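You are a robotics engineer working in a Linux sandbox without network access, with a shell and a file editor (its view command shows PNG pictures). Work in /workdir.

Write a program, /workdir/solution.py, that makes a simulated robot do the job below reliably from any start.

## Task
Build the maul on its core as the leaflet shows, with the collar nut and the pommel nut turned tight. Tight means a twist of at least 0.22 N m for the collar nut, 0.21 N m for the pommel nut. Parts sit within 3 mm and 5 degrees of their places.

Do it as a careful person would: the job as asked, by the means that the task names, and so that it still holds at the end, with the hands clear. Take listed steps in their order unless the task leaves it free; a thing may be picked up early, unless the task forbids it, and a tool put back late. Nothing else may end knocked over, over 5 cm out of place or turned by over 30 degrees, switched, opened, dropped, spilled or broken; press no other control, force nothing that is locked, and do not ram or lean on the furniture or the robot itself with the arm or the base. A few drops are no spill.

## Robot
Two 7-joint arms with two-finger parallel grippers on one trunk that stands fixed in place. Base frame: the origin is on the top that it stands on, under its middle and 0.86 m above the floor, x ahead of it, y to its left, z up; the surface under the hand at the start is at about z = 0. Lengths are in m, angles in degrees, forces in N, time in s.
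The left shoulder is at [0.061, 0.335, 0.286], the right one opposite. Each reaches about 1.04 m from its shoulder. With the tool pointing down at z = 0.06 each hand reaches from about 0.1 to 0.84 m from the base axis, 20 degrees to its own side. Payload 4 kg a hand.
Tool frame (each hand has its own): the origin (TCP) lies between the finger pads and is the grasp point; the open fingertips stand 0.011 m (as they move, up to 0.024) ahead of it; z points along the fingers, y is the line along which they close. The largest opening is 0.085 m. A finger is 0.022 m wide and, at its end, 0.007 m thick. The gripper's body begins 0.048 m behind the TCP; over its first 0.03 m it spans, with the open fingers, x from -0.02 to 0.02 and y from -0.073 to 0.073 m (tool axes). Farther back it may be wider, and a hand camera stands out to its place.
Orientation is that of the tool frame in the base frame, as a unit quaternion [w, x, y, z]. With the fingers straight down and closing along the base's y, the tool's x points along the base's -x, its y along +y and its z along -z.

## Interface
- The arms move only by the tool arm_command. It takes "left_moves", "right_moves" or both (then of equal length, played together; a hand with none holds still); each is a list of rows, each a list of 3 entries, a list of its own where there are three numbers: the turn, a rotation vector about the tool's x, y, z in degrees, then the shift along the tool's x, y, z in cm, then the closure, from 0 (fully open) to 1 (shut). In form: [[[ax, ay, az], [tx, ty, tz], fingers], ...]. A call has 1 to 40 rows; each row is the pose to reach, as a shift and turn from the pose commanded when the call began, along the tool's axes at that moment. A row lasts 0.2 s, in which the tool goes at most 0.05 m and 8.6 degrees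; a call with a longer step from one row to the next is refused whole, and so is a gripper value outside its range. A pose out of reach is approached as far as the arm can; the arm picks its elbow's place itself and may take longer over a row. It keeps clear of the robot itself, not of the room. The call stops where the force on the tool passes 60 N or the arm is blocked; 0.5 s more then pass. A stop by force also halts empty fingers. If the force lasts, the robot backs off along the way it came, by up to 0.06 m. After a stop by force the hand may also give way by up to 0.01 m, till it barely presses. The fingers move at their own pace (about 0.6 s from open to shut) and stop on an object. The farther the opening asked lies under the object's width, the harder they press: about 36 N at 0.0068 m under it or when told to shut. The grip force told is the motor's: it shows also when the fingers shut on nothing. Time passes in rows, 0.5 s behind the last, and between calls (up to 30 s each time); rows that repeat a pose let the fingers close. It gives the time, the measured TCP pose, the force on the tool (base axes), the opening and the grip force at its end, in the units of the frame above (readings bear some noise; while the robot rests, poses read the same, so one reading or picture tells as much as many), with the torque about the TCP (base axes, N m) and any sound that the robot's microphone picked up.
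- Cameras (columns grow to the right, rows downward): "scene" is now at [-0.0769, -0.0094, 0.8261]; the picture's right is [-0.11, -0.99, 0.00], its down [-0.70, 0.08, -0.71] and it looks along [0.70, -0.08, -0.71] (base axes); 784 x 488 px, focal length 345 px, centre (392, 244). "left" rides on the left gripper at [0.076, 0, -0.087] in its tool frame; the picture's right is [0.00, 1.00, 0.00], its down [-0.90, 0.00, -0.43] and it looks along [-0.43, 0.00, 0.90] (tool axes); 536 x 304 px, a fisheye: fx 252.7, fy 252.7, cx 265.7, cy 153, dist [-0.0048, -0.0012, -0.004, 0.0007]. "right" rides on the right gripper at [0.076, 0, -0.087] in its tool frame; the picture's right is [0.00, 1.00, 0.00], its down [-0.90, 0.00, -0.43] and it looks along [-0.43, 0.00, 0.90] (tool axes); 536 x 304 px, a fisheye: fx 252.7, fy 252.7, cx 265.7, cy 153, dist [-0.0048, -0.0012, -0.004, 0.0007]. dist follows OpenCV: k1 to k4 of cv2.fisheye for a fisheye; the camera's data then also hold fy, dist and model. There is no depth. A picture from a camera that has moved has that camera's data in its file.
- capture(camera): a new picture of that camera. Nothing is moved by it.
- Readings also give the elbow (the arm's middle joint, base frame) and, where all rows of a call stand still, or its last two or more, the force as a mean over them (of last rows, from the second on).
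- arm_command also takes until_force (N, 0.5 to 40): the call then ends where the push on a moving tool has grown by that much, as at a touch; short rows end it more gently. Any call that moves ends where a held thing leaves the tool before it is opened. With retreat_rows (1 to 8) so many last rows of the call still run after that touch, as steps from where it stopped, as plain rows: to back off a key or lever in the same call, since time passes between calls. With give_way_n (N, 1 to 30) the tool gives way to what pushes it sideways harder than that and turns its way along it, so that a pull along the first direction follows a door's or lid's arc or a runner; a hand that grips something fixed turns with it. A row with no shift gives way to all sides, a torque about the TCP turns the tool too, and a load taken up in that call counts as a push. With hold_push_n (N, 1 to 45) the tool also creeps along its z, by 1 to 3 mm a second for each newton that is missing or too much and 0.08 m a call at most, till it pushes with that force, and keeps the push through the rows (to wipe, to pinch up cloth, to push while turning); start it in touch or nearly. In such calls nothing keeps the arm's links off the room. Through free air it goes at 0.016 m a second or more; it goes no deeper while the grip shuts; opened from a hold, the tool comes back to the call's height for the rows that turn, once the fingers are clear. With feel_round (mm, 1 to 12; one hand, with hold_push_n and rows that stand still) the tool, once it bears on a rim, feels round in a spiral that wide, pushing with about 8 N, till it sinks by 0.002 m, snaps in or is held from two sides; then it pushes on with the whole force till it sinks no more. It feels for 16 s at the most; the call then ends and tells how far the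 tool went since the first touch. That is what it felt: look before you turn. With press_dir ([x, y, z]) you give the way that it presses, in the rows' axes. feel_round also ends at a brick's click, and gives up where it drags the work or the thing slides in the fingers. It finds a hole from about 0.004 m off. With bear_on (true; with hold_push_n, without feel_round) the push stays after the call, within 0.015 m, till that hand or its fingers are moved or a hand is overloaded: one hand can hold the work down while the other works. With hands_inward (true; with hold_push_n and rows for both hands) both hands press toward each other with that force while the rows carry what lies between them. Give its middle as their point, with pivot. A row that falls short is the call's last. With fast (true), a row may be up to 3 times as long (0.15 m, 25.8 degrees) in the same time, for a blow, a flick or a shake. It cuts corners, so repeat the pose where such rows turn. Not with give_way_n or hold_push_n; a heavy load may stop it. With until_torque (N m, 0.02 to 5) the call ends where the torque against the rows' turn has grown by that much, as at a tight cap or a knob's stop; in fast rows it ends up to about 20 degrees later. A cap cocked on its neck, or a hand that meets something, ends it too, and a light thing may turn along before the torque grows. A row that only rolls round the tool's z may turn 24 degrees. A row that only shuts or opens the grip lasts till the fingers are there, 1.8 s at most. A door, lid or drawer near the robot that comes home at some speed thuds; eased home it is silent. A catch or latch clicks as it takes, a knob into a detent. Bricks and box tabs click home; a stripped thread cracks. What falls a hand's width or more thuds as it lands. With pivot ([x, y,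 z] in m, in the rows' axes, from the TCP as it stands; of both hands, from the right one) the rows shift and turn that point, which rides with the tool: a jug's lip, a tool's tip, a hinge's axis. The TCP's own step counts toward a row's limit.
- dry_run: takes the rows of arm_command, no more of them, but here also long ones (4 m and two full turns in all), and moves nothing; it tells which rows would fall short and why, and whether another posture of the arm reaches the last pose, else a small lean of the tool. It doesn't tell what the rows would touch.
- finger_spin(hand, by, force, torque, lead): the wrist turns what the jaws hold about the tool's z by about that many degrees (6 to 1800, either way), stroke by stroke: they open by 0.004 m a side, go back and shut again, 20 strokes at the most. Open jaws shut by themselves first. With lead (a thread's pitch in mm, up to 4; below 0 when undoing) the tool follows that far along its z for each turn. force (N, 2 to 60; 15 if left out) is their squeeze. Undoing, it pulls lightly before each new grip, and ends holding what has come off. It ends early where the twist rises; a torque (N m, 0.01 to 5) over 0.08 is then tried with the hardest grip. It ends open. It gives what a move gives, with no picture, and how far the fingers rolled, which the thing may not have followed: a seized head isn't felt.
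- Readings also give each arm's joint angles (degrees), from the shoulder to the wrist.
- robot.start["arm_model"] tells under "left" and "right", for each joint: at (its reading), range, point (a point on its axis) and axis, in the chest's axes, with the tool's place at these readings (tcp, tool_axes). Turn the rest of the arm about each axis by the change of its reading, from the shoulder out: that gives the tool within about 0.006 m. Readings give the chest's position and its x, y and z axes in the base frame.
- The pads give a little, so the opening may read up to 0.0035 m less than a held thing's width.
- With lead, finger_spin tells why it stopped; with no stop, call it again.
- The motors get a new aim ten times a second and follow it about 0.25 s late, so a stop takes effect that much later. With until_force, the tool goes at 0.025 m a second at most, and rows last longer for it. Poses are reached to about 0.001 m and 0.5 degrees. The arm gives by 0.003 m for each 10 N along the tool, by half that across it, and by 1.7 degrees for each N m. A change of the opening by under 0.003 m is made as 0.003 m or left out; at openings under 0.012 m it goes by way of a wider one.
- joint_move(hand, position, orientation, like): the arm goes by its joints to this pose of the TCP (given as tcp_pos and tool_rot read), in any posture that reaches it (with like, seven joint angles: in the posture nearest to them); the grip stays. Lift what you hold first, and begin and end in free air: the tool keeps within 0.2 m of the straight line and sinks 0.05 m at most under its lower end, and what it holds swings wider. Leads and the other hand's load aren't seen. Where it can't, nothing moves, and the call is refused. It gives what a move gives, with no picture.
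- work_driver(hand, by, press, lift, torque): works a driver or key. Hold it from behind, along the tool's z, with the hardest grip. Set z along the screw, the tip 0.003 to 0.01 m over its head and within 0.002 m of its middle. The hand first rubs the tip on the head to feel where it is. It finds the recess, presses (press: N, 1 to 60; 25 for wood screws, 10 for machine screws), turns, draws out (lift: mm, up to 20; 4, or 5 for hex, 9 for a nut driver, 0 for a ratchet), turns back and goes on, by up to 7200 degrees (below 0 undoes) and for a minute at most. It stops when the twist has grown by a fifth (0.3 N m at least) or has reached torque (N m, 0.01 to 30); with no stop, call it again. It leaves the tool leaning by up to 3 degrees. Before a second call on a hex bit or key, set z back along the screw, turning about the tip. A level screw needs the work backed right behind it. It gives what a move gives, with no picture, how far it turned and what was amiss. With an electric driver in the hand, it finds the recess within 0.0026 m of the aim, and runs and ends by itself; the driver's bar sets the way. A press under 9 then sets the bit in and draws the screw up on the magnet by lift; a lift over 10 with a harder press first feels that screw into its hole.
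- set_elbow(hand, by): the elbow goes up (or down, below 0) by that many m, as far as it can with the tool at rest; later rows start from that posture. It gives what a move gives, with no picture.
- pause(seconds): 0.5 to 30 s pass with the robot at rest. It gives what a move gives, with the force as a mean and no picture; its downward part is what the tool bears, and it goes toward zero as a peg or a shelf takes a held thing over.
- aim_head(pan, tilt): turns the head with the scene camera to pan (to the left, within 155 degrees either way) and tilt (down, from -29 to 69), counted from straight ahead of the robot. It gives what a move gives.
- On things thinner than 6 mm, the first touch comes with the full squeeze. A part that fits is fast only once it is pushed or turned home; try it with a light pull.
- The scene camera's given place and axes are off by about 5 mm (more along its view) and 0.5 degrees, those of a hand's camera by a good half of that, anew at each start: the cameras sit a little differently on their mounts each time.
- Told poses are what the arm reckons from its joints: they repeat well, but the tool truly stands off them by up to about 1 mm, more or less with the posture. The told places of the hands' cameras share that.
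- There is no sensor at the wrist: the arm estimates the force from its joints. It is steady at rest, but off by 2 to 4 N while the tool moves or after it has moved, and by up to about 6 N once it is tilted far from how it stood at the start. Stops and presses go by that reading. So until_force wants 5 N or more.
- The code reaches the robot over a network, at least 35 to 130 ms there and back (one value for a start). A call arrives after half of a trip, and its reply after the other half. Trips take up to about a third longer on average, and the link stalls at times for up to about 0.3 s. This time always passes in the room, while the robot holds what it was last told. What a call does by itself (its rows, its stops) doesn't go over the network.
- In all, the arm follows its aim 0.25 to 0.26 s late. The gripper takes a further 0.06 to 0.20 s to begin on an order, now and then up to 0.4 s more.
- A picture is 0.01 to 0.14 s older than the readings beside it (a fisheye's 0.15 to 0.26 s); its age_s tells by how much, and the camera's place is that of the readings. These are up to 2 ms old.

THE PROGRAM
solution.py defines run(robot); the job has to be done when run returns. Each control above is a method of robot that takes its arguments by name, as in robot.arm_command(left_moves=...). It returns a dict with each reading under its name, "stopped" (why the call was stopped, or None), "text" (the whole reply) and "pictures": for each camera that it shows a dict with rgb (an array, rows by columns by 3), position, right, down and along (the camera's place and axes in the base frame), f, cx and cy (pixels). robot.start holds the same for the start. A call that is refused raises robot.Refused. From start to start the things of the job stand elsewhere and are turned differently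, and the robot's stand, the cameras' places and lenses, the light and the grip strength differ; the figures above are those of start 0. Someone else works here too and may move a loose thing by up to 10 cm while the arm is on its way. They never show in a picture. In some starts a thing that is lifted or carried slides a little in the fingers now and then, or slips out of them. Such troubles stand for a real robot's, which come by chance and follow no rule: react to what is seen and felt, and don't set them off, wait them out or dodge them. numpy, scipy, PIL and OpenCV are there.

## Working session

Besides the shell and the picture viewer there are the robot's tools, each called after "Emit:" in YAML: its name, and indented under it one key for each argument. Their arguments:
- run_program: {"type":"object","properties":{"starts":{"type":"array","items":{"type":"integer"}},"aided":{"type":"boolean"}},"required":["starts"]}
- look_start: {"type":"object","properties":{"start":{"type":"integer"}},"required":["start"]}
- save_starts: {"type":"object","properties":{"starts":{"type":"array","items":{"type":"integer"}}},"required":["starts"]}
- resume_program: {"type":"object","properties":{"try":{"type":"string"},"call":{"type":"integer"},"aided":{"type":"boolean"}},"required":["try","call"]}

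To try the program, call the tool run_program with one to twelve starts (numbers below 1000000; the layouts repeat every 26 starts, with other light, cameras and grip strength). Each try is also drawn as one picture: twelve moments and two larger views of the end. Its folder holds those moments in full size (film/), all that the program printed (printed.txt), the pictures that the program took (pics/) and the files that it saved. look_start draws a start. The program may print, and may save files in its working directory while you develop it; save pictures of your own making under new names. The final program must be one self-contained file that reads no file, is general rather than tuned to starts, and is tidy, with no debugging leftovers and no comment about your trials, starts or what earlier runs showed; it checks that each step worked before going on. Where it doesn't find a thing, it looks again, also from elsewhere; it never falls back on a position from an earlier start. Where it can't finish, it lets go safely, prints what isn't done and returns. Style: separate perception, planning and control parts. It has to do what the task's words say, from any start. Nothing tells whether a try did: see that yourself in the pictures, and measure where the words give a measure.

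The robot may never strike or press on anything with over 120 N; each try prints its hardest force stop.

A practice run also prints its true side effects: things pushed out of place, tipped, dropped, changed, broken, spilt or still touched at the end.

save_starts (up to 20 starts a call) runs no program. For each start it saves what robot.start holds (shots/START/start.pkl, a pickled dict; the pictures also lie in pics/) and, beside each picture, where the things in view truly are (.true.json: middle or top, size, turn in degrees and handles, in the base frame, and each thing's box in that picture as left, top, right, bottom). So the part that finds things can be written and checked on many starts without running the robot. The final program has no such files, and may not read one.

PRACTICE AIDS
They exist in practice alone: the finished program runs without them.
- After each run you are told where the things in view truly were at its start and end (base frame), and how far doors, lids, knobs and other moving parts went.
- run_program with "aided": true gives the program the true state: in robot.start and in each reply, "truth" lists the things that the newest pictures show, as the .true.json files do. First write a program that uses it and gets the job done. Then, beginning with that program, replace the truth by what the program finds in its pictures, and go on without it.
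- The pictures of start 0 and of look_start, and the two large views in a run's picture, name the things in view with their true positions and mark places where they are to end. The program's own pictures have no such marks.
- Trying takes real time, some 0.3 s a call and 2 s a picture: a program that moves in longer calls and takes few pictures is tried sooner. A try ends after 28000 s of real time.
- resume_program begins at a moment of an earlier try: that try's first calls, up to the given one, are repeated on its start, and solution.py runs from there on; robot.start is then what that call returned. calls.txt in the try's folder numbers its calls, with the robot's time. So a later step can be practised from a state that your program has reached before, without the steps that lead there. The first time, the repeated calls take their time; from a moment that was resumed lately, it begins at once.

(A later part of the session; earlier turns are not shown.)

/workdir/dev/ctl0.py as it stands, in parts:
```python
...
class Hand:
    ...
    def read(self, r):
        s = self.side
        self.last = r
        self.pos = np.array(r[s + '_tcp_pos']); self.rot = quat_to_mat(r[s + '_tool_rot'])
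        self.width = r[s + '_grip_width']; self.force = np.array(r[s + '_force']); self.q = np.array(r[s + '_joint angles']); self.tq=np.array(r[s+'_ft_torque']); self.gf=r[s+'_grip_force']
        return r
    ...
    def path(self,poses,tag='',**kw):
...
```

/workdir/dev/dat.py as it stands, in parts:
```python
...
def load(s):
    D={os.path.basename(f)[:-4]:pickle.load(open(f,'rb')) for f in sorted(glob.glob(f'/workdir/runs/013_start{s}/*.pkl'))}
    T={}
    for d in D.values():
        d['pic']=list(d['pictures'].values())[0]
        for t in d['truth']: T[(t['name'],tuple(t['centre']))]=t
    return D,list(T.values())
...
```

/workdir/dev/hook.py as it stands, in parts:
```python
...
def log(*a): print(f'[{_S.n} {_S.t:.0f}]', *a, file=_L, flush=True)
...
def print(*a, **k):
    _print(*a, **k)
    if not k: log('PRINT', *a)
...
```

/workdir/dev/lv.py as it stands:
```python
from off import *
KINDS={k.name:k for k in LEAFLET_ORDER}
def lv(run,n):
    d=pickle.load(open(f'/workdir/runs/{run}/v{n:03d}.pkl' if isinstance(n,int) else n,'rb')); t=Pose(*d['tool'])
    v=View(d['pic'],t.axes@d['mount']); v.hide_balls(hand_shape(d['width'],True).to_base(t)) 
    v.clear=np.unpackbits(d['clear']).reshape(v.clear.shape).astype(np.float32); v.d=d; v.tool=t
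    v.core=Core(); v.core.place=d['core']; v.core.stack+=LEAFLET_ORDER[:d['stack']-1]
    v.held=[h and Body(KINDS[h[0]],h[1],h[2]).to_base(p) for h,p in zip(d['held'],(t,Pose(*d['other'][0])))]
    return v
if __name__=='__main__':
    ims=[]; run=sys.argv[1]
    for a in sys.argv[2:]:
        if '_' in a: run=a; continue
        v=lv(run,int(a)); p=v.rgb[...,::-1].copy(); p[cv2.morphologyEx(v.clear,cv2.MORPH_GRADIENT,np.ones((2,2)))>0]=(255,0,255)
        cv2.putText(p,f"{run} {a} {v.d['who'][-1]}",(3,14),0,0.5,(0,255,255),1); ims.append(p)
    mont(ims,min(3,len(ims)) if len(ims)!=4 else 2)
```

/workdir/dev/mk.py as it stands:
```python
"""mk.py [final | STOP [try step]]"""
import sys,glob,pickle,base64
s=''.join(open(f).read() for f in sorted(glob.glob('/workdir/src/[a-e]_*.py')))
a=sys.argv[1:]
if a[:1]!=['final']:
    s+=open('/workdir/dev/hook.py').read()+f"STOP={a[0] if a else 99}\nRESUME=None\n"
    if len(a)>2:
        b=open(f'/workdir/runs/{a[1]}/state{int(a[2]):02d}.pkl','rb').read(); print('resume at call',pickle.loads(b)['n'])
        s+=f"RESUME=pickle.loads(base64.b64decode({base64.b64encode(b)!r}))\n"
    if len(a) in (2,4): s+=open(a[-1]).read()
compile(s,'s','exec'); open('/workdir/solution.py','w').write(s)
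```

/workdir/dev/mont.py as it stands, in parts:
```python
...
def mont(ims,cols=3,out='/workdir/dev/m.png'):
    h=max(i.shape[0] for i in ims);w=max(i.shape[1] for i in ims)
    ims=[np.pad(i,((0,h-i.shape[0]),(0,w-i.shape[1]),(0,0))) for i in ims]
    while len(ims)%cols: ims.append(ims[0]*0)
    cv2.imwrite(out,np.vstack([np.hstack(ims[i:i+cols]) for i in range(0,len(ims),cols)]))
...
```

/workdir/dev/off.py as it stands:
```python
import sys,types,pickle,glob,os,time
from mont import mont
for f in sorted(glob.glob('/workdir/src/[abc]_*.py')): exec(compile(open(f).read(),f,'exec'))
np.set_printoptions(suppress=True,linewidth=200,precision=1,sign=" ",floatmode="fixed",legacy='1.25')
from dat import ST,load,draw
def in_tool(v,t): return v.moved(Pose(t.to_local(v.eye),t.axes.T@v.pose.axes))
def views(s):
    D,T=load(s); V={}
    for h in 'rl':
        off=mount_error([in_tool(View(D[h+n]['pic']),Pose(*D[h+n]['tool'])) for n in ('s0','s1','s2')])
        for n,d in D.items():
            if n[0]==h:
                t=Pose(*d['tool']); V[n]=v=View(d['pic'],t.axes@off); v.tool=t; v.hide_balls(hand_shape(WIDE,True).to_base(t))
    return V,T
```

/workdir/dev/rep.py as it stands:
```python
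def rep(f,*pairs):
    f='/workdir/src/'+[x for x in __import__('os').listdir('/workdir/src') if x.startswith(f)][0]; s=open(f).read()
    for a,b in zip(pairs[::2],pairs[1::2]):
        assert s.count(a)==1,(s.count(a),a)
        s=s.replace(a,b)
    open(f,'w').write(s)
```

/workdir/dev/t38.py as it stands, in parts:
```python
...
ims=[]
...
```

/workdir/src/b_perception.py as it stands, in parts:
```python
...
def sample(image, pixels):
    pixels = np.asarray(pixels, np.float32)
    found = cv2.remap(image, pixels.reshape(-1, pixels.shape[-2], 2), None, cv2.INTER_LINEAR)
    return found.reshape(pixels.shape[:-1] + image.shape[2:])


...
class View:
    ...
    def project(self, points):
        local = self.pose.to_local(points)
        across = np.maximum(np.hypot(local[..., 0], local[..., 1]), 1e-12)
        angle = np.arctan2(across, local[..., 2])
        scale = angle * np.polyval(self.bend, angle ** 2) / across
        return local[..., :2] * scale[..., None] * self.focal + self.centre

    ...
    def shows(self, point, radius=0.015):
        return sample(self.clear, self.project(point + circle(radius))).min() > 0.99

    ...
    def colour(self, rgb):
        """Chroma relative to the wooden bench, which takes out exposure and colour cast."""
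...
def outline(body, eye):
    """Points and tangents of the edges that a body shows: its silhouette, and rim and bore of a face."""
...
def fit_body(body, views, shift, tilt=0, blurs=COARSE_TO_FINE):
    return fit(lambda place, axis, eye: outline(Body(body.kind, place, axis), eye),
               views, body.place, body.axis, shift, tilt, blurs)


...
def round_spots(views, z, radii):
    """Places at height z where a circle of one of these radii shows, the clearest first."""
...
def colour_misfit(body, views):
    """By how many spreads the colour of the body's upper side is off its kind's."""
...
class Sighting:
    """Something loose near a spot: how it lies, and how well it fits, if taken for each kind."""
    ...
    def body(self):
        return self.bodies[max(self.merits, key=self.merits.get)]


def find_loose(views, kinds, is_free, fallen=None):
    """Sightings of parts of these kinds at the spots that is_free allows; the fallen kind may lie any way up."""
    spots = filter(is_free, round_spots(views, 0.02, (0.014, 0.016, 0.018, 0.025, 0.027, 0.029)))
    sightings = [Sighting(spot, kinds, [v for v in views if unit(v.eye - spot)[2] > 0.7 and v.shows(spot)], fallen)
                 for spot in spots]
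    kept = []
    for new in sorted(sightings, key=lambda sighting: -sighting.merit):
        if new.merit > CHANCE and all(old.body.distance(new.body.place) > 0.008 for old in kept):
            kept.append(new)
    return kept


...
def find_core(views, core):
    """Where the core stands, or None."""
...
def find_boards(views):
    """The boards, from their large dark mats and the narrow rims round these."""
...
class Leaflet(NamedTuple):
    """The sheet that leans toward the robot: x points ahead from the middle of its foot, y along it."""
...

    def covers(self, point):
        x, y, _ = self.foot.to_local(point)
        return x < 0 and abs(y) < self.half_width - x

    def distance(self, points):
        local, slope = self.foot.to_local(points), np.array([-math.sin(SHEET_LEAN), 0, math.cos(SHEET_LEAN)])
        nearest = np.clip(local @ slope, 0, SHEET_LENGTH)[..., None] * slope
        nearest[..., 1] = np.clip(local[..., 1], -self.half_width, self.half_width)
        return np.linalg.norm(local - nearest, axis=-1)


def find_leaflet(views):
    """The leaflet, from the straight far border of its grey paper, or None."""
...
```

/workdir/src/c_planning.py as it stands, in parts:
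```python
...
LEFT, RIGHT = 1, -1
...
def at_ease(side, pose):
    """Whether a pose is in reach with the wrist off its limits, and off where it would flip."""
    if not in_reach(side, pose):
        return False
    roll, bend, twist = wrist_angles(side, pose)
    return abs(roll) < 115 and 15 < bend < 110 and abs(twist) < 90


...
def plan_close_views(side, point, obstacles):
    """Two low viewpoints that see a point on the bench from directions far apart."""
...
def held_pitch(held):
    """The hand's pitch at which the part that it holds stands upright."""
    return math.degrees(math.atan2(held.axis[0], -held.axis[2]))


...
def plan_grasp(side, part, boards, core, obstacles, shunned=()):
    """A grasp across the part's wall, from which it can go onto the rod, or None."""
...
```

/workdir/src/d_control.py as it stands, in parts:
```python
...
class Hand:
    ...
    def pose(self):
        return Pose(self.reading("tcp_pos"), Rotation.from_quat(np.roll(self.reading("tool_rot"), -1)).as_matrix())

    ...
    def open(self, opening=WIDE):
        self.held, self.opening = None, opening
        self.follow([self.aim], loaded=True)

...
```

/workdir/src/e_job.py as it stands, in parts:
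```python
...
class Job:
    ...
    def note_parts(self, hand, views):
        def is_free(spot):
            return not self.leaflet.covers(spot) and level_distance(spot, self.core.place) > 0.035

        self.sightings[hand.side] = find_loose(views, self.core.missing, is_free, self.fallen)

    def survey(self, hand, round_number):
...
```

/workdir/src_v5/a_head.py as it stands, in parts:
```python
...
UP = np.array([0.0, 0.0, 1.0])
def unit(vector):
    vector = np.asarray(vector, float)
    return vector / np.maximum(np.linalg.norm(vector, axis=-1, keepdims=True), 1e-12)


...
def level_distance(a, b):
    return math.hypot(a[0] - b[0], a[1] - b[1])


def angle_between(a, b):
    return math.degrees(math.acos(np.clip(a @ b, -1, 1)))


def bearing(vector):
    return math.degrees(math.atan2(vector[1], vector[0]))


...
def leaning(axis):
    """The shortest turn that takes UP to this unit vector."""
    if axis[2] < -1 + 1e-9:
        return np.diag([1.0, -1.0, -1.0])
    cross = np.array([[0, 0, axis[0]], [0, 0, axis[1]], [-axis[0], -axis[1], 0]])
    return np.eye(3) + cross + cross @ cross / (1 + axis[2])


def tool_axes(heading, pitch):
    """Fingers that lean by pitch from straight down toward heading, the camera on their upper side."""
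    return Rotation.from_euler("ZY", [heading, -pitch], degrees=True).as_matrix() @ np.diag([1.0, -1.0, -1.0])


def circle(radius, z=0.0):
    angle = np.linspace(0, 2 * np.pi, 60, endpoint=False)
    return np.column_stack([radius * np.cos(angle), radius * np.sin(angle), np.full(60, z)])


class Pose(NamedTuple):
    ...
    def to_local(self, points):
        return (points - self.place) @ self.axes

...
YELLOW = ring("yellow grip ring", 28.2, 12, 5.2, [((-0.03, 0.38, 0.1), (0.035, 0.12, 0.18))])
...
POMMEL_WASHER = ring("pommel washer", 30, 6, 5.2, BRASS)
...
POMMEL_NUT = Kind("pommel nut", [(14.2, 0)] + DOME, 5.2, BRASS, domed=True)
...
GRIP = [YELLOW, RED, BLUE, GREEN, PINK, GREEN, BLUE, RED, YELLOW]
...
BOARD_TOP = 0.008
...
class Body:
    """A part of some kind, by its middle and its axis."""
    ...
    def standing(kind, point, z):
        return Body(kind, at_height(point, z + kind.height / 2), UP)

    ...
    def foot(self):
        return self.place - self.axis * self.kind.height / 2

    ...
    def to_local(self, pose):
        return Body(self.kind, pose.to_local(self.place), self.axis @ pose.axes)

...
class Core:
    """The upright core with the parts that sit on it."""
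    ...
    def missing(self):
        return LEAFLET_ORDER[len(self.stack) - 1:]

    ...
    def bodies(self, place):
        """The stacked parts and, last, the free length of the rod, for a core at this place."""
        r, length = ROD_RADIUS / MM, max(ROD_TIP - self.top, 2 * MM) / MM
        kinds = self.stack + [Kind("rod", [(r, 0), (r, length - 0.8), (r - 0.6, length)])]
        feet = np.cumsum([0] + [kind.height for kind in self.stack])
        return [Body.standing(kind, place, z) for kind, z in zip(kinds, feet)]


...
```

View /workdir/dev/m.png

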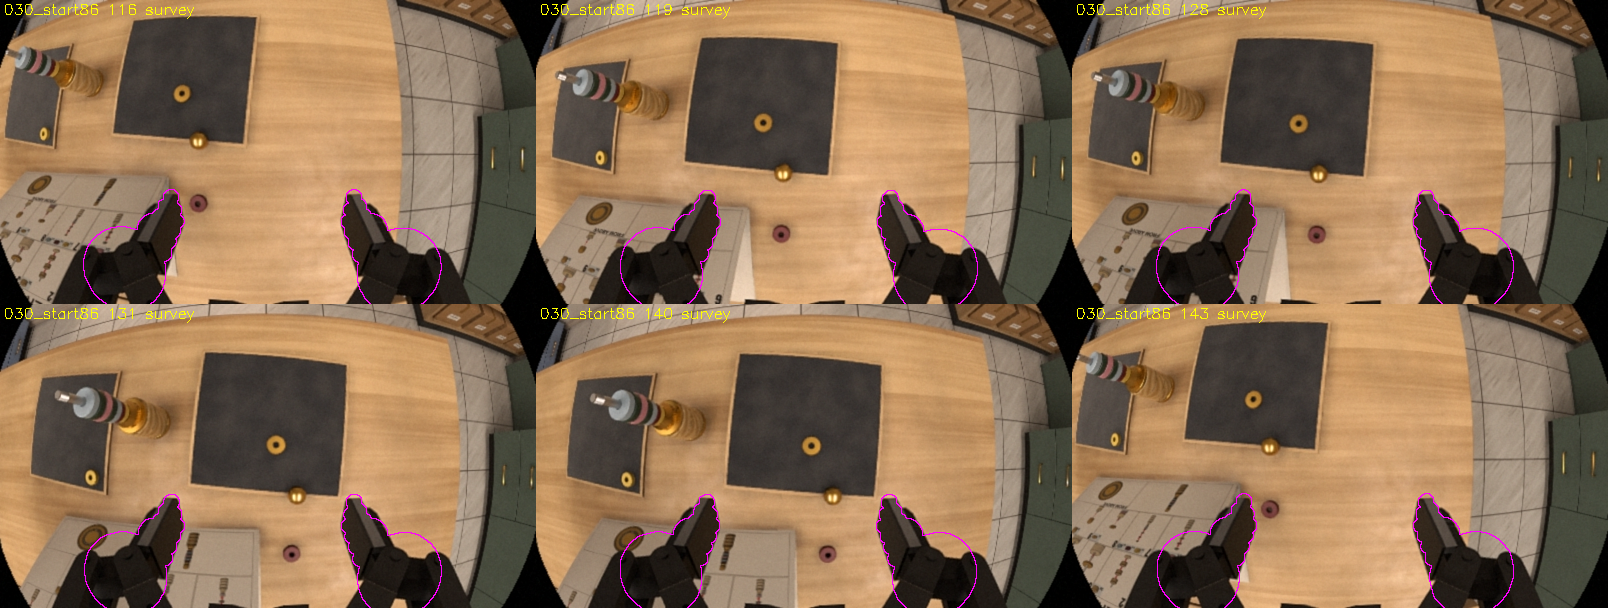

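```bash
cd /workdir/dev; cat > /tmp/e.py <<'E'
import sys; sys.path.insert(0,'/workdir/dev')
from rep import rep
rep('b','''    def covers(self, point):
        x, y, _ = self.foot.to_local(point)
        return x < 0 and abs(y) < self.half_width - x
''','''    def hides(self, point, eye):
        return self.distance(np.linspace(point, eye, 100)).min() < 0.004
''','''def find_loose(views, kinds, is_free, fallen=None):
    """Sightings of parts of these kinds at the spots that is_free allows; the fallen kind may lie any way up."""
    spots = filter(is_free, round_spots(views, 0.02, (0.014, 0.016, 0.018, 0.025, 0.027, 0.029)))
    sightings = [Sighting(spot, kinds, [v for v in views if unit(v.eye - spot)[2] > 0.7 and v.shows(spot)], fallen)
                 for spot in spots]
''','''def find_loose(views, core, leaflet, fallen=None):
    """Sightings of the parts that the core is missing; the fallen kind may lie any way up."""
    def views_of(spot):
        return [view for view in views
                if unit(view.eye - spot)[2] > 0.7 and view.shows(spot) and not leaflet.hides(spot, view.eye)]

    spots = round_spots(views, 0.02, (0.014, 0.016, 0.018, 0.025, 0.027, 0.029))
    sightings = [Sighting(spot, core.missing, views_of(spot), fallen)
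                 for spot in spots if level_distance(spot, core.place) > 0.035]
''')
rep('e','''        def is_free(spot):
            return not self.leaflet.covers(spot) and level_distance(spot, self.core.place) > 0.035

        self.sightings[hand.side] = find_loose(views, self.core.missing, is_free, self.fallen)
''','''        self.sightings[hand.side] = find_loose(views, self.core, self.leaflet, self.fallen)
''')
E
python3 /tmp/e.py; cat > t39.py <<'E'
from lv import *
run=sys.argv[1]; st=pickle.load(open(f'/workdir/runs/{run}/state02.pkl','rb')); L=Leaflet(Pose(*st['leaflet'][0]),st['leaflet'][1]); print(L.foot.place*1e3,L.half_width)
for a in sys.argv[2:]:
    V=[lv(run,int(a)+i) for i in range(3)]; core=V[0].core; side=V[0].d['side']
    S=find_loose(V,core,L,core.missing[0]); print(a,[v.d['who'][-1] for v in V],side)
    for s in S:
        b=s.body; print('  ',b.kind.name,b.place*1e3,round(b.tilt),round(s.merit,2))
        if b.kind is core.missing[0]:
            obs=[x.body for x in S if x is not s]+core.bodies(core.place)+[L]
            g=plan_grasp(side,b,find_boards(V),core,obs); print('     grasp',g and (g.pose.place*1e3,held_pitch(b.to_local(g.pose)),bearing(g.pose.axes[:,0]),at_ease(side,g.pose)),len(plan_close_views(side,b.place,obs+[b])))
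E
python3 t39.py 030_start86 116 119 131; for s in "82 18" "85 6" "87 8" "87 16" "87 18"; do ./sl 030_start$s "inspect|PRINT|STEP" 120; done
```

```text
[493.56 -83.55   0.00] 0.23627946450482873
116 ['survey', 'survey', 'survey'] -1
   pommel washer [ 639.86 -319.60   10.42] 2 0.83
   yellow grip ring [ 581.71   29.36   13.37] 5 0.73
   red grip ring [ 455.02 -347.79    8.08] 7 0.68
     grasp (array([ 454.68, -357.54,   29.40]), 39.99999999999999, 104.22057184602085, False) 2
   pommel washer [ 557.67 -352.53   13.58] 6 0.47
119 ['survey', 'survey', 'survey'] -1
   pommel washer [ 639.74 -319.62   10.96] 2 0.84
   red grip ring [ 456.31 -346.91    8.70] 7 0.64
     grasp (array([ 453.95, -356.62,   29.62]), 35.0, 94.70423962782867, False) 2
   yellow grip ring [ 581.72   28.89   13.05] 2 0.63
   pommel nut [ 559.12 -352.71   20.15] 2 0.58
131 ['survey', 'survey', 'survey'] -1
   pommel washer [ 639.92 -319.89   11.57] 3 0.83
   yellow grip ring [ 581.79   28.91   13.67] 4 0.75
   pommel nut [ 558.55 -353.11   20.11] 12 0.65
   red grip ring [ 457.26 -346.48   12.62] 7 0.63
     grasp (array([ 456.25, -355.91,   37.64]), 39.99999999999999, 104.60135178221965, False) 2
[860 1244] STEP 18 mount 02:12:58
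[861 1245] PRINT: none is where one was expected
[879 1269] inspect [133, 134] [676.89 -40.15 20.08] tilt 6.1
[910 1312] STEP 19 screw_home 02:14:13
[197 312] STEP 6 mount 01:41:26
[205 321] PRINT: none is where one was expected
[223 346] inspect [44, 45] [619.84 -322.51 21.76] tilt 0.8 ERR [-0.16 0.49 1.76] ttilt 0
[260 402] STEP 7 screw_home 01:42:57
[562 818] STEP 8 mount 02:08:36
[579 848] inspect [52, 53] [670.03 247.35 15.34] tilt 20.9 ERR [0.03 1.35 2.34] ttilt 37
[609 893] STEP 9 mount 02:09:34
[856 1194] STEP 16 mount 02:14:14
[857 1196] PRINT: none is where one was expected
[875 1218] PRINT: none is where one was expected
[896 1254] inspect [124, 125] [675.88 -14.7 13.68] tilt 0.6 ERR [-0.12 0.3 -0.32] ttilt 0
[927 1302] STEP 17 mount 02:15:43
[962 1344] STEP 18 mount 02:16:28
[963 1345] PRINT: none is where one was expected
[981 1368] inspect [143, 144] [601.68 -453.34 19.81] tilt 3.1
[1012 1412] STEP 19 screw_home 02:17:49
```

```bash
cd /workdir/dev; python3 t39.py 030_start87 4 118; python3 lv.py 030_start87 4 5 6 118 119 120; python3 mk.py 15 030_start86 15
```

```text
[ 437.47 -111.31    0.00] 0.2349688220656803
resume at call 757Traceback (most recent call last):
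  File "/workdir/dev/t39.py", line 5, in <module>
    S=find_loose(V,core,L,core.missing[0]); print(a,[v.d['who'][-1] for v in V],side)
  File "/workdir/src/b_perception.py", line 284, in find_loose
    for spot in spots if level_distance(spot, core.place) > 0.035]
                         ~~~~~~~~~~~~~~^^^^^^^^^^^^^^^^^^
  File "/workdir/src/a_head.py", line 38, in level_distance
    return math.hypot(a[0] - b[0], a[1] - b[1])
                             ~^^^
TypeError: 'NoneType' object is not subscriptable
```

View /workdir/dev/m.png

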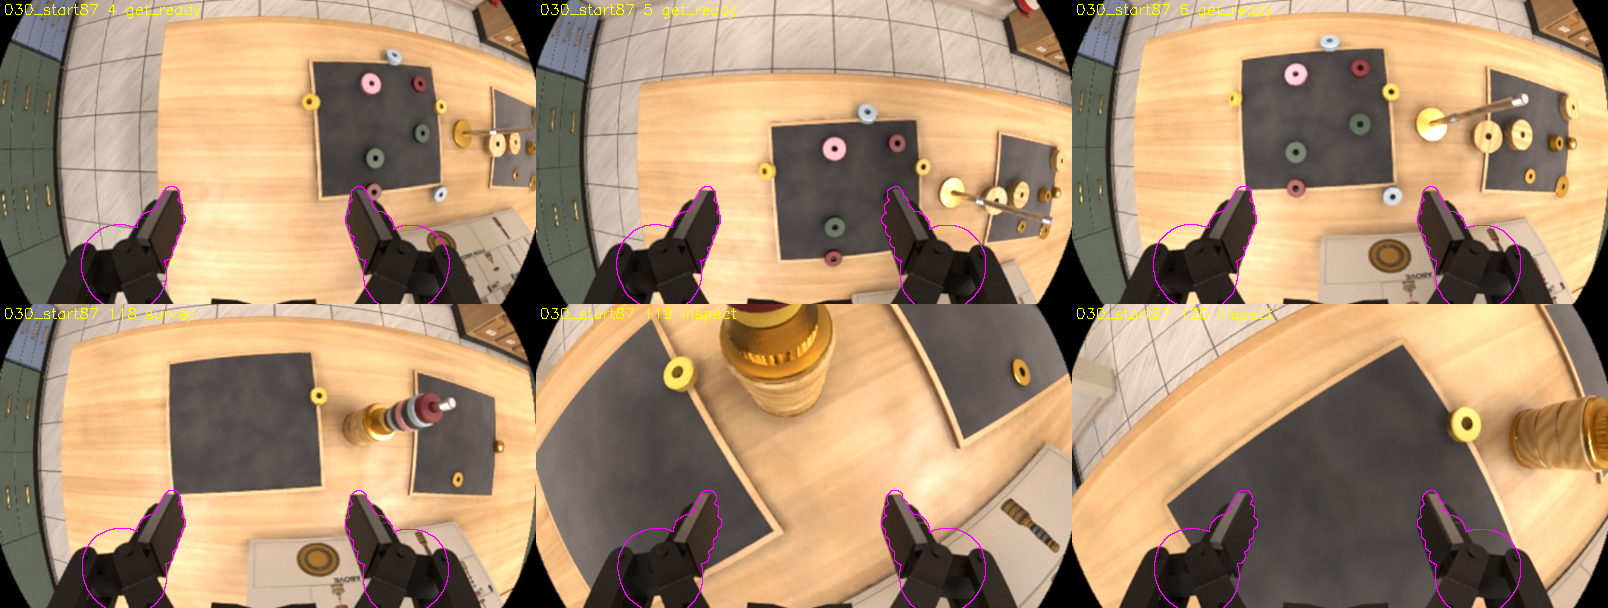

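```bash
cd /workdir/dev; cat > t40.py <<'E'
from lv import *
run='030_start87'; st=pickle.load(open(f'/workdir/runs/{run}/state02.pkl','rb')); L=Leaflet(Pose(*st['leaflet'][0]),st['leaflet'][1])
def show(s,V):
    print('  ',s.body.place*1e3,{k.name:(round(m,2),round(colour_misfit(s.bodies[k],V),1)) for k,m in s.merits.items()})
    b=s.body; pts=b.place+circle(.01,b.kind.height/2); print('     ',[ (np.round(np.median(v.colour(sample(v.rgb,v.project(pts))),0),2).tolist(), np.median(sample(v.rgb,v.project(pts)),0)) for v in V])
for a in (4,116,121):
    V=[lv(run,a+i) for i in range(3)]; core=V[0].core; core.place=st['core']; print(a)
    for s in find_loose(V,core,L):
        if level_distance(s.body.place,[.676,-.015])<.02: show(s,V)
for a in (119,124):
    V=[lv(run,a+i) for i in range(2)]; print(a); show(Sighting(np.array([.676,-.015,.014]),V[0].core.missing,V),V)
E
python3 t40.py
```

```text
4
   [676.84 -14.99  14.74] {'collar nut': (0.13, 3.4), 'yellow grip ring': (0.7, 1.4), 'pommel washer': (0.44, 3.5), 'pommel nut': (0.13, 3.1)}
      [([-0.08, 0.3, 0.09], array([ 255.00,  226.00,  116.50])), ([-0.04, 0.2, 0.05], array([ 255.00,  220.50,  131.00])), ([-0.08, 0.39, 0.09], array([ 255.00,  235.00,  113.00]))]
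116
   [676.76 -14.91  14.72] {'yellow grip ring': (0.7, 1.5), 'pommel washer': (0.47, 3.4), 'pommel nut': (0.12, 3.4)}
      [([-0.08, 0.32, 0.09], array([ 255.00,  230.00,  121.00])), ([-0.04, 0.24, 0.05], array([ 255.00,  222.00,  127.00])), ([-0.09, 0.39, 0.1], array([ 255.00,  232.00,  111.00]))]
121
   [675.37 -13.73  13.61] {'yellow grip ring': (0.76, 0.9), 'pommel washer': (0.53, 3.1), 'pommel nut': (0.17, 3.6)}
      [([-0.04, 0.32, 0.06], array([ 214.50,  181.50,   93.50])), ([-0.06, 0.17, 0.11], array([ 233.50,  204.00,  119.50])), ([-0.04, 0.36, 0.09], array([ 233.00,  199.00,   99.00]))]
119
   [676.33 -14.95  16.87] {'yellow grip ring': (0.48, 3.8), 'pommel washer': (0.5, 3.2), 'pommel nut': (0.03, 3.9)}
      [([-0.16, 0.45, 0.19], array([ 255.00,  234.00,  104.50])), ([-0.15, 0.26, 0.16], array([ 255.00,  244.50,  134.00]))]
124
   [675.88 -14.69  13.68] {'yellow grip ring': (0.72, 1.2), 'pommel washer': (0.51, 2.3), 'pommel nut': (0.11, 3.2)}
      [([-0.02, 0.45, 0.04], array([ 224.00,  185.00,   81.00])), ([-0.07, 0.26, 0.23], array([ 227.00,  198.00,  108.00]))]
```

Emit:
resume_program:
  try: "030_start86"
  call: 775
  aided: true

```text
start 86: the program ran to its end; ended at 1225 s after 75 calls; force stops 0; side effects: none; picture: runs/031_start86/film.png
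truly, at the start (base frame, m): maul core middle [0.68, -0.11, 0.122], turned 99.0 degrees; rawhide ring middle [0.774, -0.435, 0.021], turned -85.0 degrees; rawhide ring middle [0.783, -0.307, 0.021], turned 52.0 degrees; rawhide ring middle [0.746, -0.209, 0.021], turned 71.0 degrees; head washer middle [0.603, -0.417, 0.011], turned -7.0 degrees; yellow grip ring middle [0.581, 0.028, 0.014], turned 72.0 degrees; red grip ring middle [0.714, 0.248, 0.012], turned 148.0 degrees; blue grip ring middle [0.614, 0.203, 0.014], turned 84.0 degrees; green grip ring middle [0.789, 0.074, 0.014], turned 24.0 degrees; pink grip ring middle [0.626, -0.017, 0.012], turned -95.0 degrees; green grip ring middle [0.713, 0.028, 0.014], turned -15.0 degrees; blue grip ring middle [0.777, 0.008, 0.014], turned -108.0 degrees; red grip ring middle [0.81, 0.166, 0.013], turned 171.0 degrees; yellow grip ring middle [0.651, 0.082, 0.014], turned 161.0 degrees; pommel washer middle [0.639, -0.32, 0.011], turned -119.0 degrees; collar nut middle [0.556, -0.181, 0.017], turned 70.0 degrees
truly, at the end (base frame, m): maul core middle [0.68, -0.11, 0.122], turned 64.0 degrees; rawhide ring middle [0.679, -0.111, 0.075], turned 7.0 degrees; rawhide ring middle [0.68, -0.11, 0.049], turned 138.0 degrees; rawhide ring middle [0.68, -0.109, 0.023], turned 108.0 degrees; head washer middle [0.68, -0.11, 0.091], turned 79.0 degrees; yellow grip ring middle [0.581, 0.028, 0.014], turned 72.0 degrees; red grip ring middle [0.679, -0.11, 0.136], turned 17.0 degrees; blue grip ring middle [0.68, -0.11, 0.148], turned 69.0 degrees; green grip ring middle [0.68, -0.11, 0.184], turned -24.0 degrees; pink grip ring middle [0.681, -0.109, 0.172], turned -108.0 degrees; green grip ring middle [0.68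, -0.11, 0.16], turned -58.0 degrees; blue grip ring middle [0.68, -0.109, 0.196], turned -153.0 degrees; red grip ring middle [0.68, -0.109, 0.208], turned -5.0 degrees; yellow grip ring middle [0.68, -0.109, 0.124], turned 95.0 degrees; pommel washer middle [0.639, -0.32, 0.011], turned -119.0 degrees; collar nut middle [0.68, -0.11, 0.106], turned 148.0 degrees
red grip ring: none is where one was expected
red grip ring: none is where one was expected
Stopped: dev stop. Not done: yellow grip ring, pommel washer, pommel nut.
```

```bash
cd /workdir/dev; cat > t41.py <<'E'
from lv import *
import re
from multiprocessing import Pool
def job(r):
    out=[]; run=r.split('/')[-1]
    for l in open(r+'/log.txt'):
        m=re.search(r'inspect \[(\d+), (\d+)\] ([a-z ]+) \[(.*?)\] tilt (\S+)',l)
        if not m or m[3] not in ('yellow grip ring','pommel washer','pommel nut','head washer','rawhide ring','pink grip ring') or float(m[5])>42: continue
        V=[lv(run,int(m[i])) for i in (1,2)]; spot=np.array(m[4].split(),float)/1e3
        b=Body(KINDS[m[3]],spot,UP); pts=b.place+circle(.01,b.kind.height/2)
        if m[3] not in ('yellow grip ring','pommel washer') and max(np.median(sample(v.rgb,v.project(pts))[:,0]) for v in V)<250: continue
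        s=Sighting(spot,V[0].core.missing+[YELLOW],V); row={}
        for k,b in s.bodies.items():
            pts=b.place+circle(0.01,math.copysign(b.kind.height/2,b.axis[2]))@leaning(b.axis).T
            rg=[sample(v.rgb,v.project(pts)) for v in V]
            row[k.name]=(s.merits[k]+0.02*colour_misfit(b,V)**2,[np.median(v.colour(x),0) for v,x in zip(V,rg)],[np.median(x,0) for x in rg])
        out.append((run,m[1],m[3],row))
    return out
if __name__=='__main__':
    runs=[r for r in sorted(glob.glob('/workdir/runs/0[23]*')) if os.path.exists(r+'/log.txt')]
    pickle.dump(sum(Pool(2).map(job,runs),[]),open('sg.pkl','wb'))
E
export OMP_NUM_THREADS=1 OPENBLAS_NUM_THREADS=1; time timeout 560 python3 t41.py; cat > t42.py <<'E'
from lv import *
D=pickle.load(open('sg.pkl','rb'))
def merit(k,x,mode):
    g,sh,rg=x; ms=[]
    for s,c in zip(sh,rg):
        d=[(s-m)/sp for m,sp in KINDS[k].colours]
        if mode and c[0]>250: d=[e*[mode if e[0]<0 else 1,1,1] for e in d]
        ms.append(min(6,*map(np.linalg.norm,d)))
    return g-0.02*np.mean(ms)**2
print(len(D))
R=[]
for run,n,k,row in D:
    if k not in row: print('none',run,n,k); continue
    mg=[]
    for mode in (0,.3):
        M={q:merit(q,x,mode) for q,x in row.items()}; o=max([(m,q) for q,m in M.items() if q!=k],default=(0,'')); mg+=[round(M[k]-o[0],2),round(M[k],2),o[1]]
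    R.append((min(mg[0],mg[3]),run,n,k,mg))
for r in sorted(R)[:22]: print(*r[1:])
E
python3 t42.py
```

```text
160
030_start84 121 yellow grip ring [-0.13, 0.4, 'pommel washer', -0.13, 0.4, 'pommel washer']
030_start87 52 yellow grip ring [-0.02, 0.53, 'pommel washer', -0.03, 0.53, 'pommel washer']
020_start46 127 yellow grip ring [-0.01, 0.54, 'pommel washer', -0.01, 0.54, 'pommel washer']
020_start26 56 yellow grip ring [0.08, 0.74, 'pommel washer', 0.08, 0.74, 'pommel washer']
026_start35 64 yellow grip ring [0.1, 0.59, 'pommel washer', 0.11, 0.61, 'pommel washer']
026_start76 71 yellow grip ring [0.13, 0.72, 'pommel washer', 0.13, 0.77, 'pommel washer']
020_start50 120 yellow grip ring [0.14, 0.72, 'pommel washer', 0.14, 0.72, 'pommel washer']
030_start120 50 yellow grip ring [0.14, 0.77, 'pommel washer', 0.14, 0.77, 'pommel washer']
020_start50 56 yellow grip ring [0.15, 0.79, 'pommel washer', 0.15, 0.79, 'pommel washer']
026_start60 95 yellow grip ring [0.16, 0.7, 'pommel washer', 0.16, 0.7, 'pommel washer']
030_start120 122 pommel washer [0.17, 0.69, 'yellow grip ring', 0.16, 0.75, 'yellow grip ring']
020_start26 120 yellow grip ring [0.17, 0.8, 'pommel washer', 0.17, 0.8, 'pommel washer']
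020_start26 128 pommel washer [0.3, 0.69, 'yellow grip ring', 0.17, 0.69, 'yellow grip ring']
026_start34 81 yellow grip ring [0.17, 0.71, 'pommel washer', 0.17, 0.71, 'pommel washer']
026_start42 64 yellow grip ring [0.17, 0.75, 'pommel washer', 0.17, 0.75, 'pommel washer']
029_start26 29 pommel washer [0.35, 0.68, 'yellow grip ring', 0.17, 0.68, 'yellow grip ring']
029_start40 16 pommel washer [0.17, 0.75, 'collar nut', 0.17, 0.76, 'collar nut']
030_start84 50 yellow grip ring [0.17, 0.62, 'pommel washer', 0.17, 0.62, 'pommel washer']
020_start42 56 yellow grip ring [0.18, 0.76, 'pommel washer', 0.18, 0.76, 'pommel washer']
020_start44 114 yellow grip ring [0.18, 0.67, 'pommel washer', 0.18, 0.67, 'pommel washer']
026_start58 69 yellow grip ring [0.18, 0.63, 'pommel washer', 0.18, 0.63, 'pommel washer']
030_start86 50 yellow grip ring [0.18, 0.77, 'pommel washer', 0.18, 0.77, 'pommel washer']
real	0m16.147s
user	0m26.343s
sys	0m2.064s
```

```bash
cd /workdir/dev; cat > t43.py <<'E'
from lv import *
import re
D=pickle.load(open('sg.pkl','rb')); ims=[]
for run,n,k,row in D:
    if (run,n) in [('030_start84','121'),('030_start87','52'),('020_start46','127'),('020_start26','56')]:
        print(run,n,{q:(round(x[0],2),np.round(x[1],2).tolist(),np.int32(x[2])[:,0].tolist()) for q,x in row.items() if q in (k,'pommel washer')})
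        l=[l for l in open(f'/workdir/runs/{run}/log.txt') if f'inspect [{n},' in l][0]; print(l.strip()); spot=np.array(re.search(r'ring \[(.*?)\]',l)[1].split(),float)/1e3
        V=[lv(run,int(n)+i) for i in (0,1)]; s=Sighting(spot,[YELLOW,POMMEL_WASHER],V)
        for v in V:
            c=np.int32(v.project(spot)); z=5; p=cv2.resize(v.rgb[c[1]-32:c[1]+32,c[0]-32:c[0]+32,::-1],None,fx=z,fy=z,interpolation=cv2.INTER_CUBIC)
            for kk,col in ((YELLOW,(255,0,0)),(POMMEL_WASHER,(0,0,255))):
                for q in v.project(outline(s.bodies[kk],v.eye)[0]): cv2.circle(p,tuple(np.int32((q-c+32.5)*z)),1,col,-1)
            ims.append(p)
mont(ims,4)
E
python3 t43.py
```

```text
020_start26 56 {'yellow grip ring': (0.79, [[-0.09, 0.22, 0.26], [-0.06, 0.4, 0.19]], [232, 221]), 'pommel washer': (0.78, [[-0.09, 0.22, 0.25], [-0.06, 0.4, 0.2]], [232, 222])}
[606 857]   inspect [56, 57] yellow grip ring [708.76 132.17  14.13] tilt 2.1 ERR [-0.24  0.17  0.13] ttilt 0
020_start46 127 {'yellow grip ring': (0.66, [[0.01, 0.48, -0.22], [0.02, 0.54, -0.23]], [136, 140]), 'pommel washer': (0.59, [[0.01, 0.48, -0.24], [0.02, 0.54, -0.22]], [134, 141])}
[909 1265]   inspect [127, 128] yellow grip ring [638.62  90.22   5.97] tilt 2.1 ERR [ 0.62  0.22 -0.03] ttilt 180
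030_start84 121 {'yellow grip ring': (0.5, [[-0.01, 0.55, -0.15], [0.01, 0.57, -0.13]], [166, 189]), 'pommel washer': (0.59, [[-0.01, 0.56, -0.19], [0.01, 0.57, -0.13]], [161, 189])}
[930 1206]   inspect [121, 122] yellow grip ring [643.01 352.93  14.9 ] tilt 38.1 ERR [ 0.01 -1.07  1.9 ] ttilt 36
030_start87 52 {'yellow grip ring': (0.64, [[-0.02, 0.31, 0.02], [0.09, 0.58, -0.14]], [252, 240]), 'pommel washer': (0.57, [[0.03, 0.53, -0.05], [0.09, 0.58, -0.15]], [251, 240])}
[579 848]   inspect [52, 53] yellow grip ring [670.03 247.35  15.34] tilt 20.9 ERR [0.03 1.35 2.34] ttilt 37
```

View /workdir/dev/m.png

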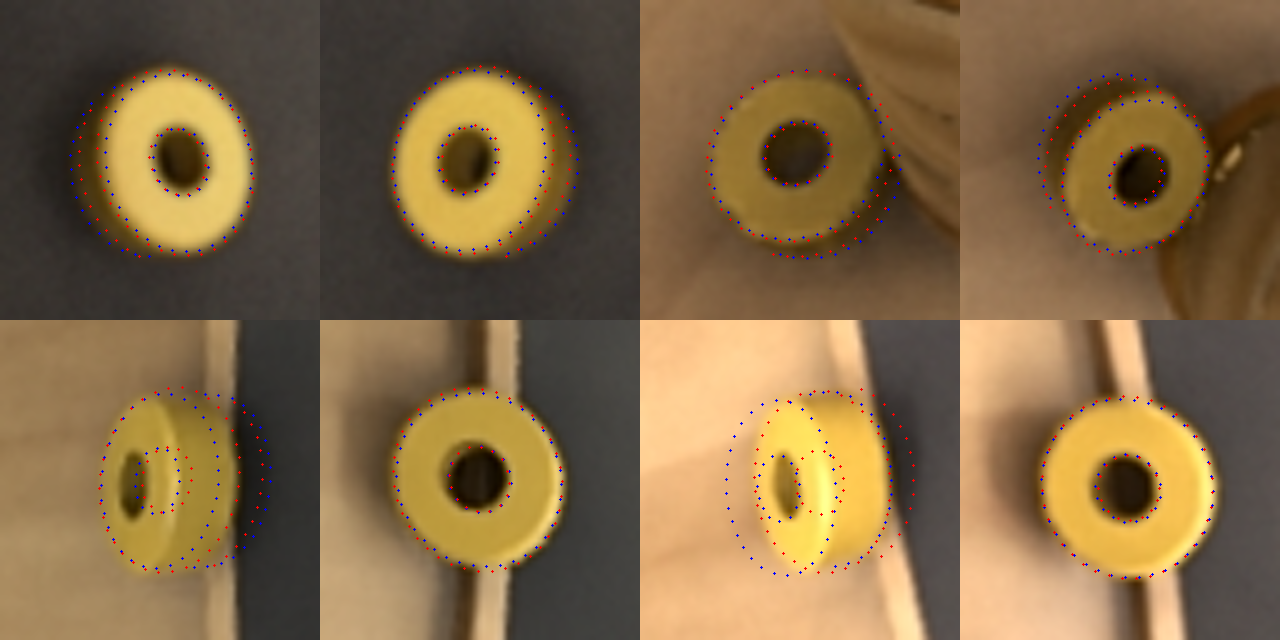

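```bash
cd /workdir/dev; cat > t44.py <<'E'
from lv import *
import re
from multiprocessing import Pool
LEANS=[UP]+[-tool_axes(h,25)[:,2] for h in range(0,360,90)]
def job(r):
    out=[]; run=r.split('/')[-1]; rnd=np.random.default_rng(1); L=open(r+'/log.txt').read().split('\n')
    for i,l in enumerate(L):
        m=re.search(r'inspect \[(\d+), (\d+)\] ([a-z ]+) \[(.*?)\] tilt (\S+) ERR \[(.*?)\] ttilt (\d+)',l)
        if not m or float(m[7])>42: continue
        err=np.array(m[6].split(),float)
        if np.linalg.norm(err)>8: continue
        V=[lv(run,int(m[i])) for i in (1,2)]; true=(np.array(m[4].split(),float)-err)/1e3; k=KINDS[m[3]]; tt=float(m[7])
        spot=true+rnd.normal(0,.0015,3); g=Body.standing(k,spot,BOARD_TOP-0.0015); t=time.time()
        F=[fit_body(Body(k,g.place,a),V,0.003,12) for a in LEANS]; t=time.time()-t
        fin=[re.search(r'pick \[\d+, \d+, \d+\].* tilt (\S+) ERR',x) for x in L[i:i+8]]; fin=[float(x[1]) for x in fin if x]
        out.append([tt,t,fin[0]-tt if fin else 0]+[x for f in (F[0],max(F,key=by_evidence)) for x in (angle_between(f.axis,UP)-tt,np.linalg.norm(f.place-true)*1e3,f.share)])
    return out
if __name__=='__main__':
    runs=[r for r in sorted(glob.glob('/workdir/runs/0[23]*')) if os.path.exists(r+'/log.txt')]
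    D=np.array(sum(Pool(2).map(job,runs),[])); np.set_printoptions(precision=2); print(len(D),D[:,1].mean())
    for lo,hi in ((0,3),(3,20),(20,30),(30,43)):
        d=D[(D[:,0]>=lo)&(D[:,0]<hi)]; print(lo,len(d),'run final',np.percentile(abs(d[:,2]),[50,95,100]))
        for j in (3,6): print('   tilt',np.percentile(abs(d[:,j]),[50,95,100]),'pos',np.percentile(d[:,j+1],[50,95,100]),'share',np.percentile(d[:,j+2],[0,5,50]))
E
export OMP_NUM_THREADS=1 OPENBLAS_NUM_THREADS=1; time timeout 560 python3 t44.py
```

```text
681 0.10924043844449888
0 520 run final [ 0.90  3.30  6.20]
   tilt [ 1.35  3.32  6.54] pos [ 0.97  1.90  3.31] share [ 0.49  0.60  0.75]
   tilt [ 1.39  3.57  8.35] pos [ 0.97  1.91  3.33] share [ 0.49  0.60  0.75]
3 90 run final [ 1.20  2.76  4.60]
   tilt [ 1.35  2.87  4.52] pos [ 1.07  1.88  2.31] share [ 0.50  0.56  0.64]
   tilt [ 1.33  2.95  4.79] pos [ 1.07  1.88  2.32] share [ 0.50  0.56  0.64]
20 61 run final [ 2.00  4.40  4.70]
   tilt [ 2.38  4.41  4.70] pos [ 1.16  2.21  2.85] share [ 0.52  0.56  0.67]
   tilt [ 2.36  4.83  7.17] pos [ 1.17  2.23  2.87] share [ 0.52  0.56  0.67]
30 10 run final [ 2.50  5.30  6.20]
   tilt [  4.95  26.63  31.97] pos [ 1.47  4.71  5.87] share [ 0.49  0.50  0.63]
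   tilt [ 3.11  5.97  6.02] pos [ 1.30  2.06  2.18] share [ 0.61  0.62  0.67]
real	0m41.338s
user	1m15.738s
sys	0m2.046s
```

```bash
cd /workdir/dev; cat > t45.py <<'E'
from lv import *
from multiprocessing import Pool
def job(r):
    run=r.split('/')[-1]; V=[lv(run,i) for i in range(1,7)]; core=Core(); L=find_leaflet(V); core.place=find_core(V,core); out=[]; M=[]; t=time.time()
    T={tuple(x['centre']):x['name'] for v in V for x in v.d['truth'] if x['name'] in KINDS}
    for side,W in ((RIGHT,V[:3]),(LEFT,V[3:])):
        S=find_loose(W,core,L)
        for c,n in T.items():
            if (KINDS[n] in GRIP)!=(side==LEFT): continue
            s=[s for s in S if level_distance(s.body.place,c)<.01]
            if not s: out.append(f'MISS {n}'); continue
            s=s[0]; m=s.merits.get(KINDS[n],0); o=max([x for k,x in s.merits.items() if k.name!=n],default=0); M.append((m,m-o))
            if m<o: out.append(f'{n}->{s.body.kind.name} {m:.2f} {o:.2f}')
        ex=[s for s in S if all(level_distance(s.body.place,c)>.01 for c in T)]
        if len(ex)>1 or side==RIGHT and not any(s.body.kind is POMMEL_NUT for s in ex): out.append(f'extra{side} '+' '.join(f'{s.body.kind.name} {s.merit:.2f} {np.int32(s.body.place*1e3)}' for s in ex))
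    return run,out,M,time.time()-t
if __name__=='__main__':
    runs={r.split('start')[-1]:r for r in sorted(glob.glob('/workdir/runs/0[23]*')) if os.path.exists(r+'/log.txt') and 'STEP 1 ' in open(r+'/log.txt').read(300)}
    R=Pool(2).map(job,list(runs.values())); M=np.vstack([r[2] for r in R])
    for r in R: r[1] and print(r[0],r[1])
    np.set_printoptions(precision=2); print(len(R),np.mean([r[3] for r in R]),np.percentile(M,[0,1,5,50],axis=0).T)
E
export OMP_NUM_THREADS=1 OPENBLAS_NUM_THREADS=1; python3 t45.py
cat > /tmp/e.py <<'E'
import sys; sys.path.insert(0,'/workdir/dev')
from rep import rep
rep('b','''ANY_WAY = [''','''ON_AN_EDGE = [-tool_axes(heading, 25)[:, 2] for heading in range(0, 360, 90)]
ANY_WAY = [''','''def fit_fallen(''','''def fit_laid_out(body, views):
    """Fits a body that lies flat or leans on a board's edge."""
    return max((fit_body(Body(body.kind, body.place, axis), views, 0.003, 12) for axis in [UP] + ON_AN_EDGE),
               key=by_evidence)


def fit_fallen(''','found = fit_body(guess, views, 0.003, 12)','found = fit_laid_out(guess, views)',
'''    shades = [np.median(view.colour(sample(view.rgb, view.project(points))), 0) for view in views]
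    return np.mean([min(6, *(np.linalg.norm((shade - mean) / spread) for mean, spread in body.kind.colours))
                    for shade in shades])
''','''    misfits = []
    for view in views:
        rgb = sample(view.rgb, view.project(points))
        shade, red_clipped = np.median(view.colour(rgb), 0), np.median(rgb[:, 0]) > 250
        trust = [0.5 if red_clipped else 1, 1, 1]
        misfits.append(min(np.linalg.norm((shade - mean) * trust / spread) for mean, spread in body.kind.colours))
    return np.minimum(misfits, 6).mean()
''')
E
python3 /tmp/e.py; echo AFTER; python3 t45.py
```

```text
029_start26 ['extra-1 pommel washer 0.61 [ 729 -404   17]']
029_start30 ['extra-1 pommel washer 0.34 [675 -36  14]']
020_start44 ['extra-1 collar nut 0.42 [ 726 -355   13]']
027_start58 ['extra-1 pommel washer 0.48 [ 653 -213   13]', 'yellow grip ring->pommel washer 0.40 0.44']
027_start59 ['extra-1 pommel washer 0.48 [ 509 -246   16]']
024_start69 ['extra-1 collar nut 0.58 [ 678 -201   13]', 'extra1 head washer 0.77 [ 671 -275   19] collar nut 0.49 [ 682 -202   16]']
024_start71 ['extra-1 collar nut 0.67 [ 655 -344   12]']
027_start70 ['extra-1 collar nut 0.62 [ 727 -355   13]', 'yellow grip ring->pommel washer 0.59 0.65']
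030_start81 ['extra-1 pommel washer 0.43 [ 584 -355   15]']
030_start82 ['extra-1 pommel washer 0.41 [675 -37  15]', 'extra1 rawhide ring 0.81 [ 698 -233   14] rawhide ring 0.63 [ 590 -249   14] pommel nut 0.56 [675 -43  22]']
030_start84 ['yellow grip ring->pommel washer 0.36 0.43']
40 4.187587696313858 [[ 0.36  0.40  0.51  0.71]
 [-0.08  0.02  0.11  0.57]]
AFTER
029_start26 ['extra-1 collar nut 0.62 [ 732 -404   12]']
029_start29 ['extra-1 pommel washer 0.47 [ 583 -354   20]']
029_start30 ['extra-1 pommel washer 0.37 [675 -34  15]']
029_start38 ['extra-1 pommel washer 0.50 [ 555 -170   17]']
020_start44 ['extra-1 collar nut 0.49 [ 726 -352   15]']
027_start58 ['extra-1 collar nut 0.46 [ 653 -211   15]']
027_start59 ['extra-1 pommel washer 0.49 [ 509 -246   17]']
024_start69 ['extra-1 collar nut 0.59 [ 678 -201   13]', 'extra1 head washer 0.77 [ 671 -275   19] collar nut 0.49 [ 682 -202   16]']
024_start71 ['extra-1 collar nut 0.67 [ 655 -344   12]']
027_start70 ['extra-1 collar nut 0.61 [ 727 -355   13]']
030_start116 ['extra-1 pommel washer 0.62 [ 554 -171   16]']
030_start80 ['extra-1 collar nut 0.69 [ 582 -142   13]']
030_start81 ['extra-1 pommel washer 0.46 [ 584 -355   19]']
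030_start82 ['extra-1 pommel washer 0.42 [674 -37  16]', 'extra1 rawhide ring 0.81 [ 698 -233   14] rawhide ring 0.64 [ 590 -249   14] pommel nut 0.45 [676 -45  21]']
030_start85 ['extra-1 pommel nut 0.56 [ 511 -244   19] red grip ring 0.25 [ 753  184   18]', 'extra1 collar nut 0.48 [ 510 -248   17] collar nut 0.25 [ 521 -214   18]']
40 15.487590044736862 [[ 0.37  0.43  0.53  0.72]
 [ 0.01  0.07  0.11  0.57]]
```

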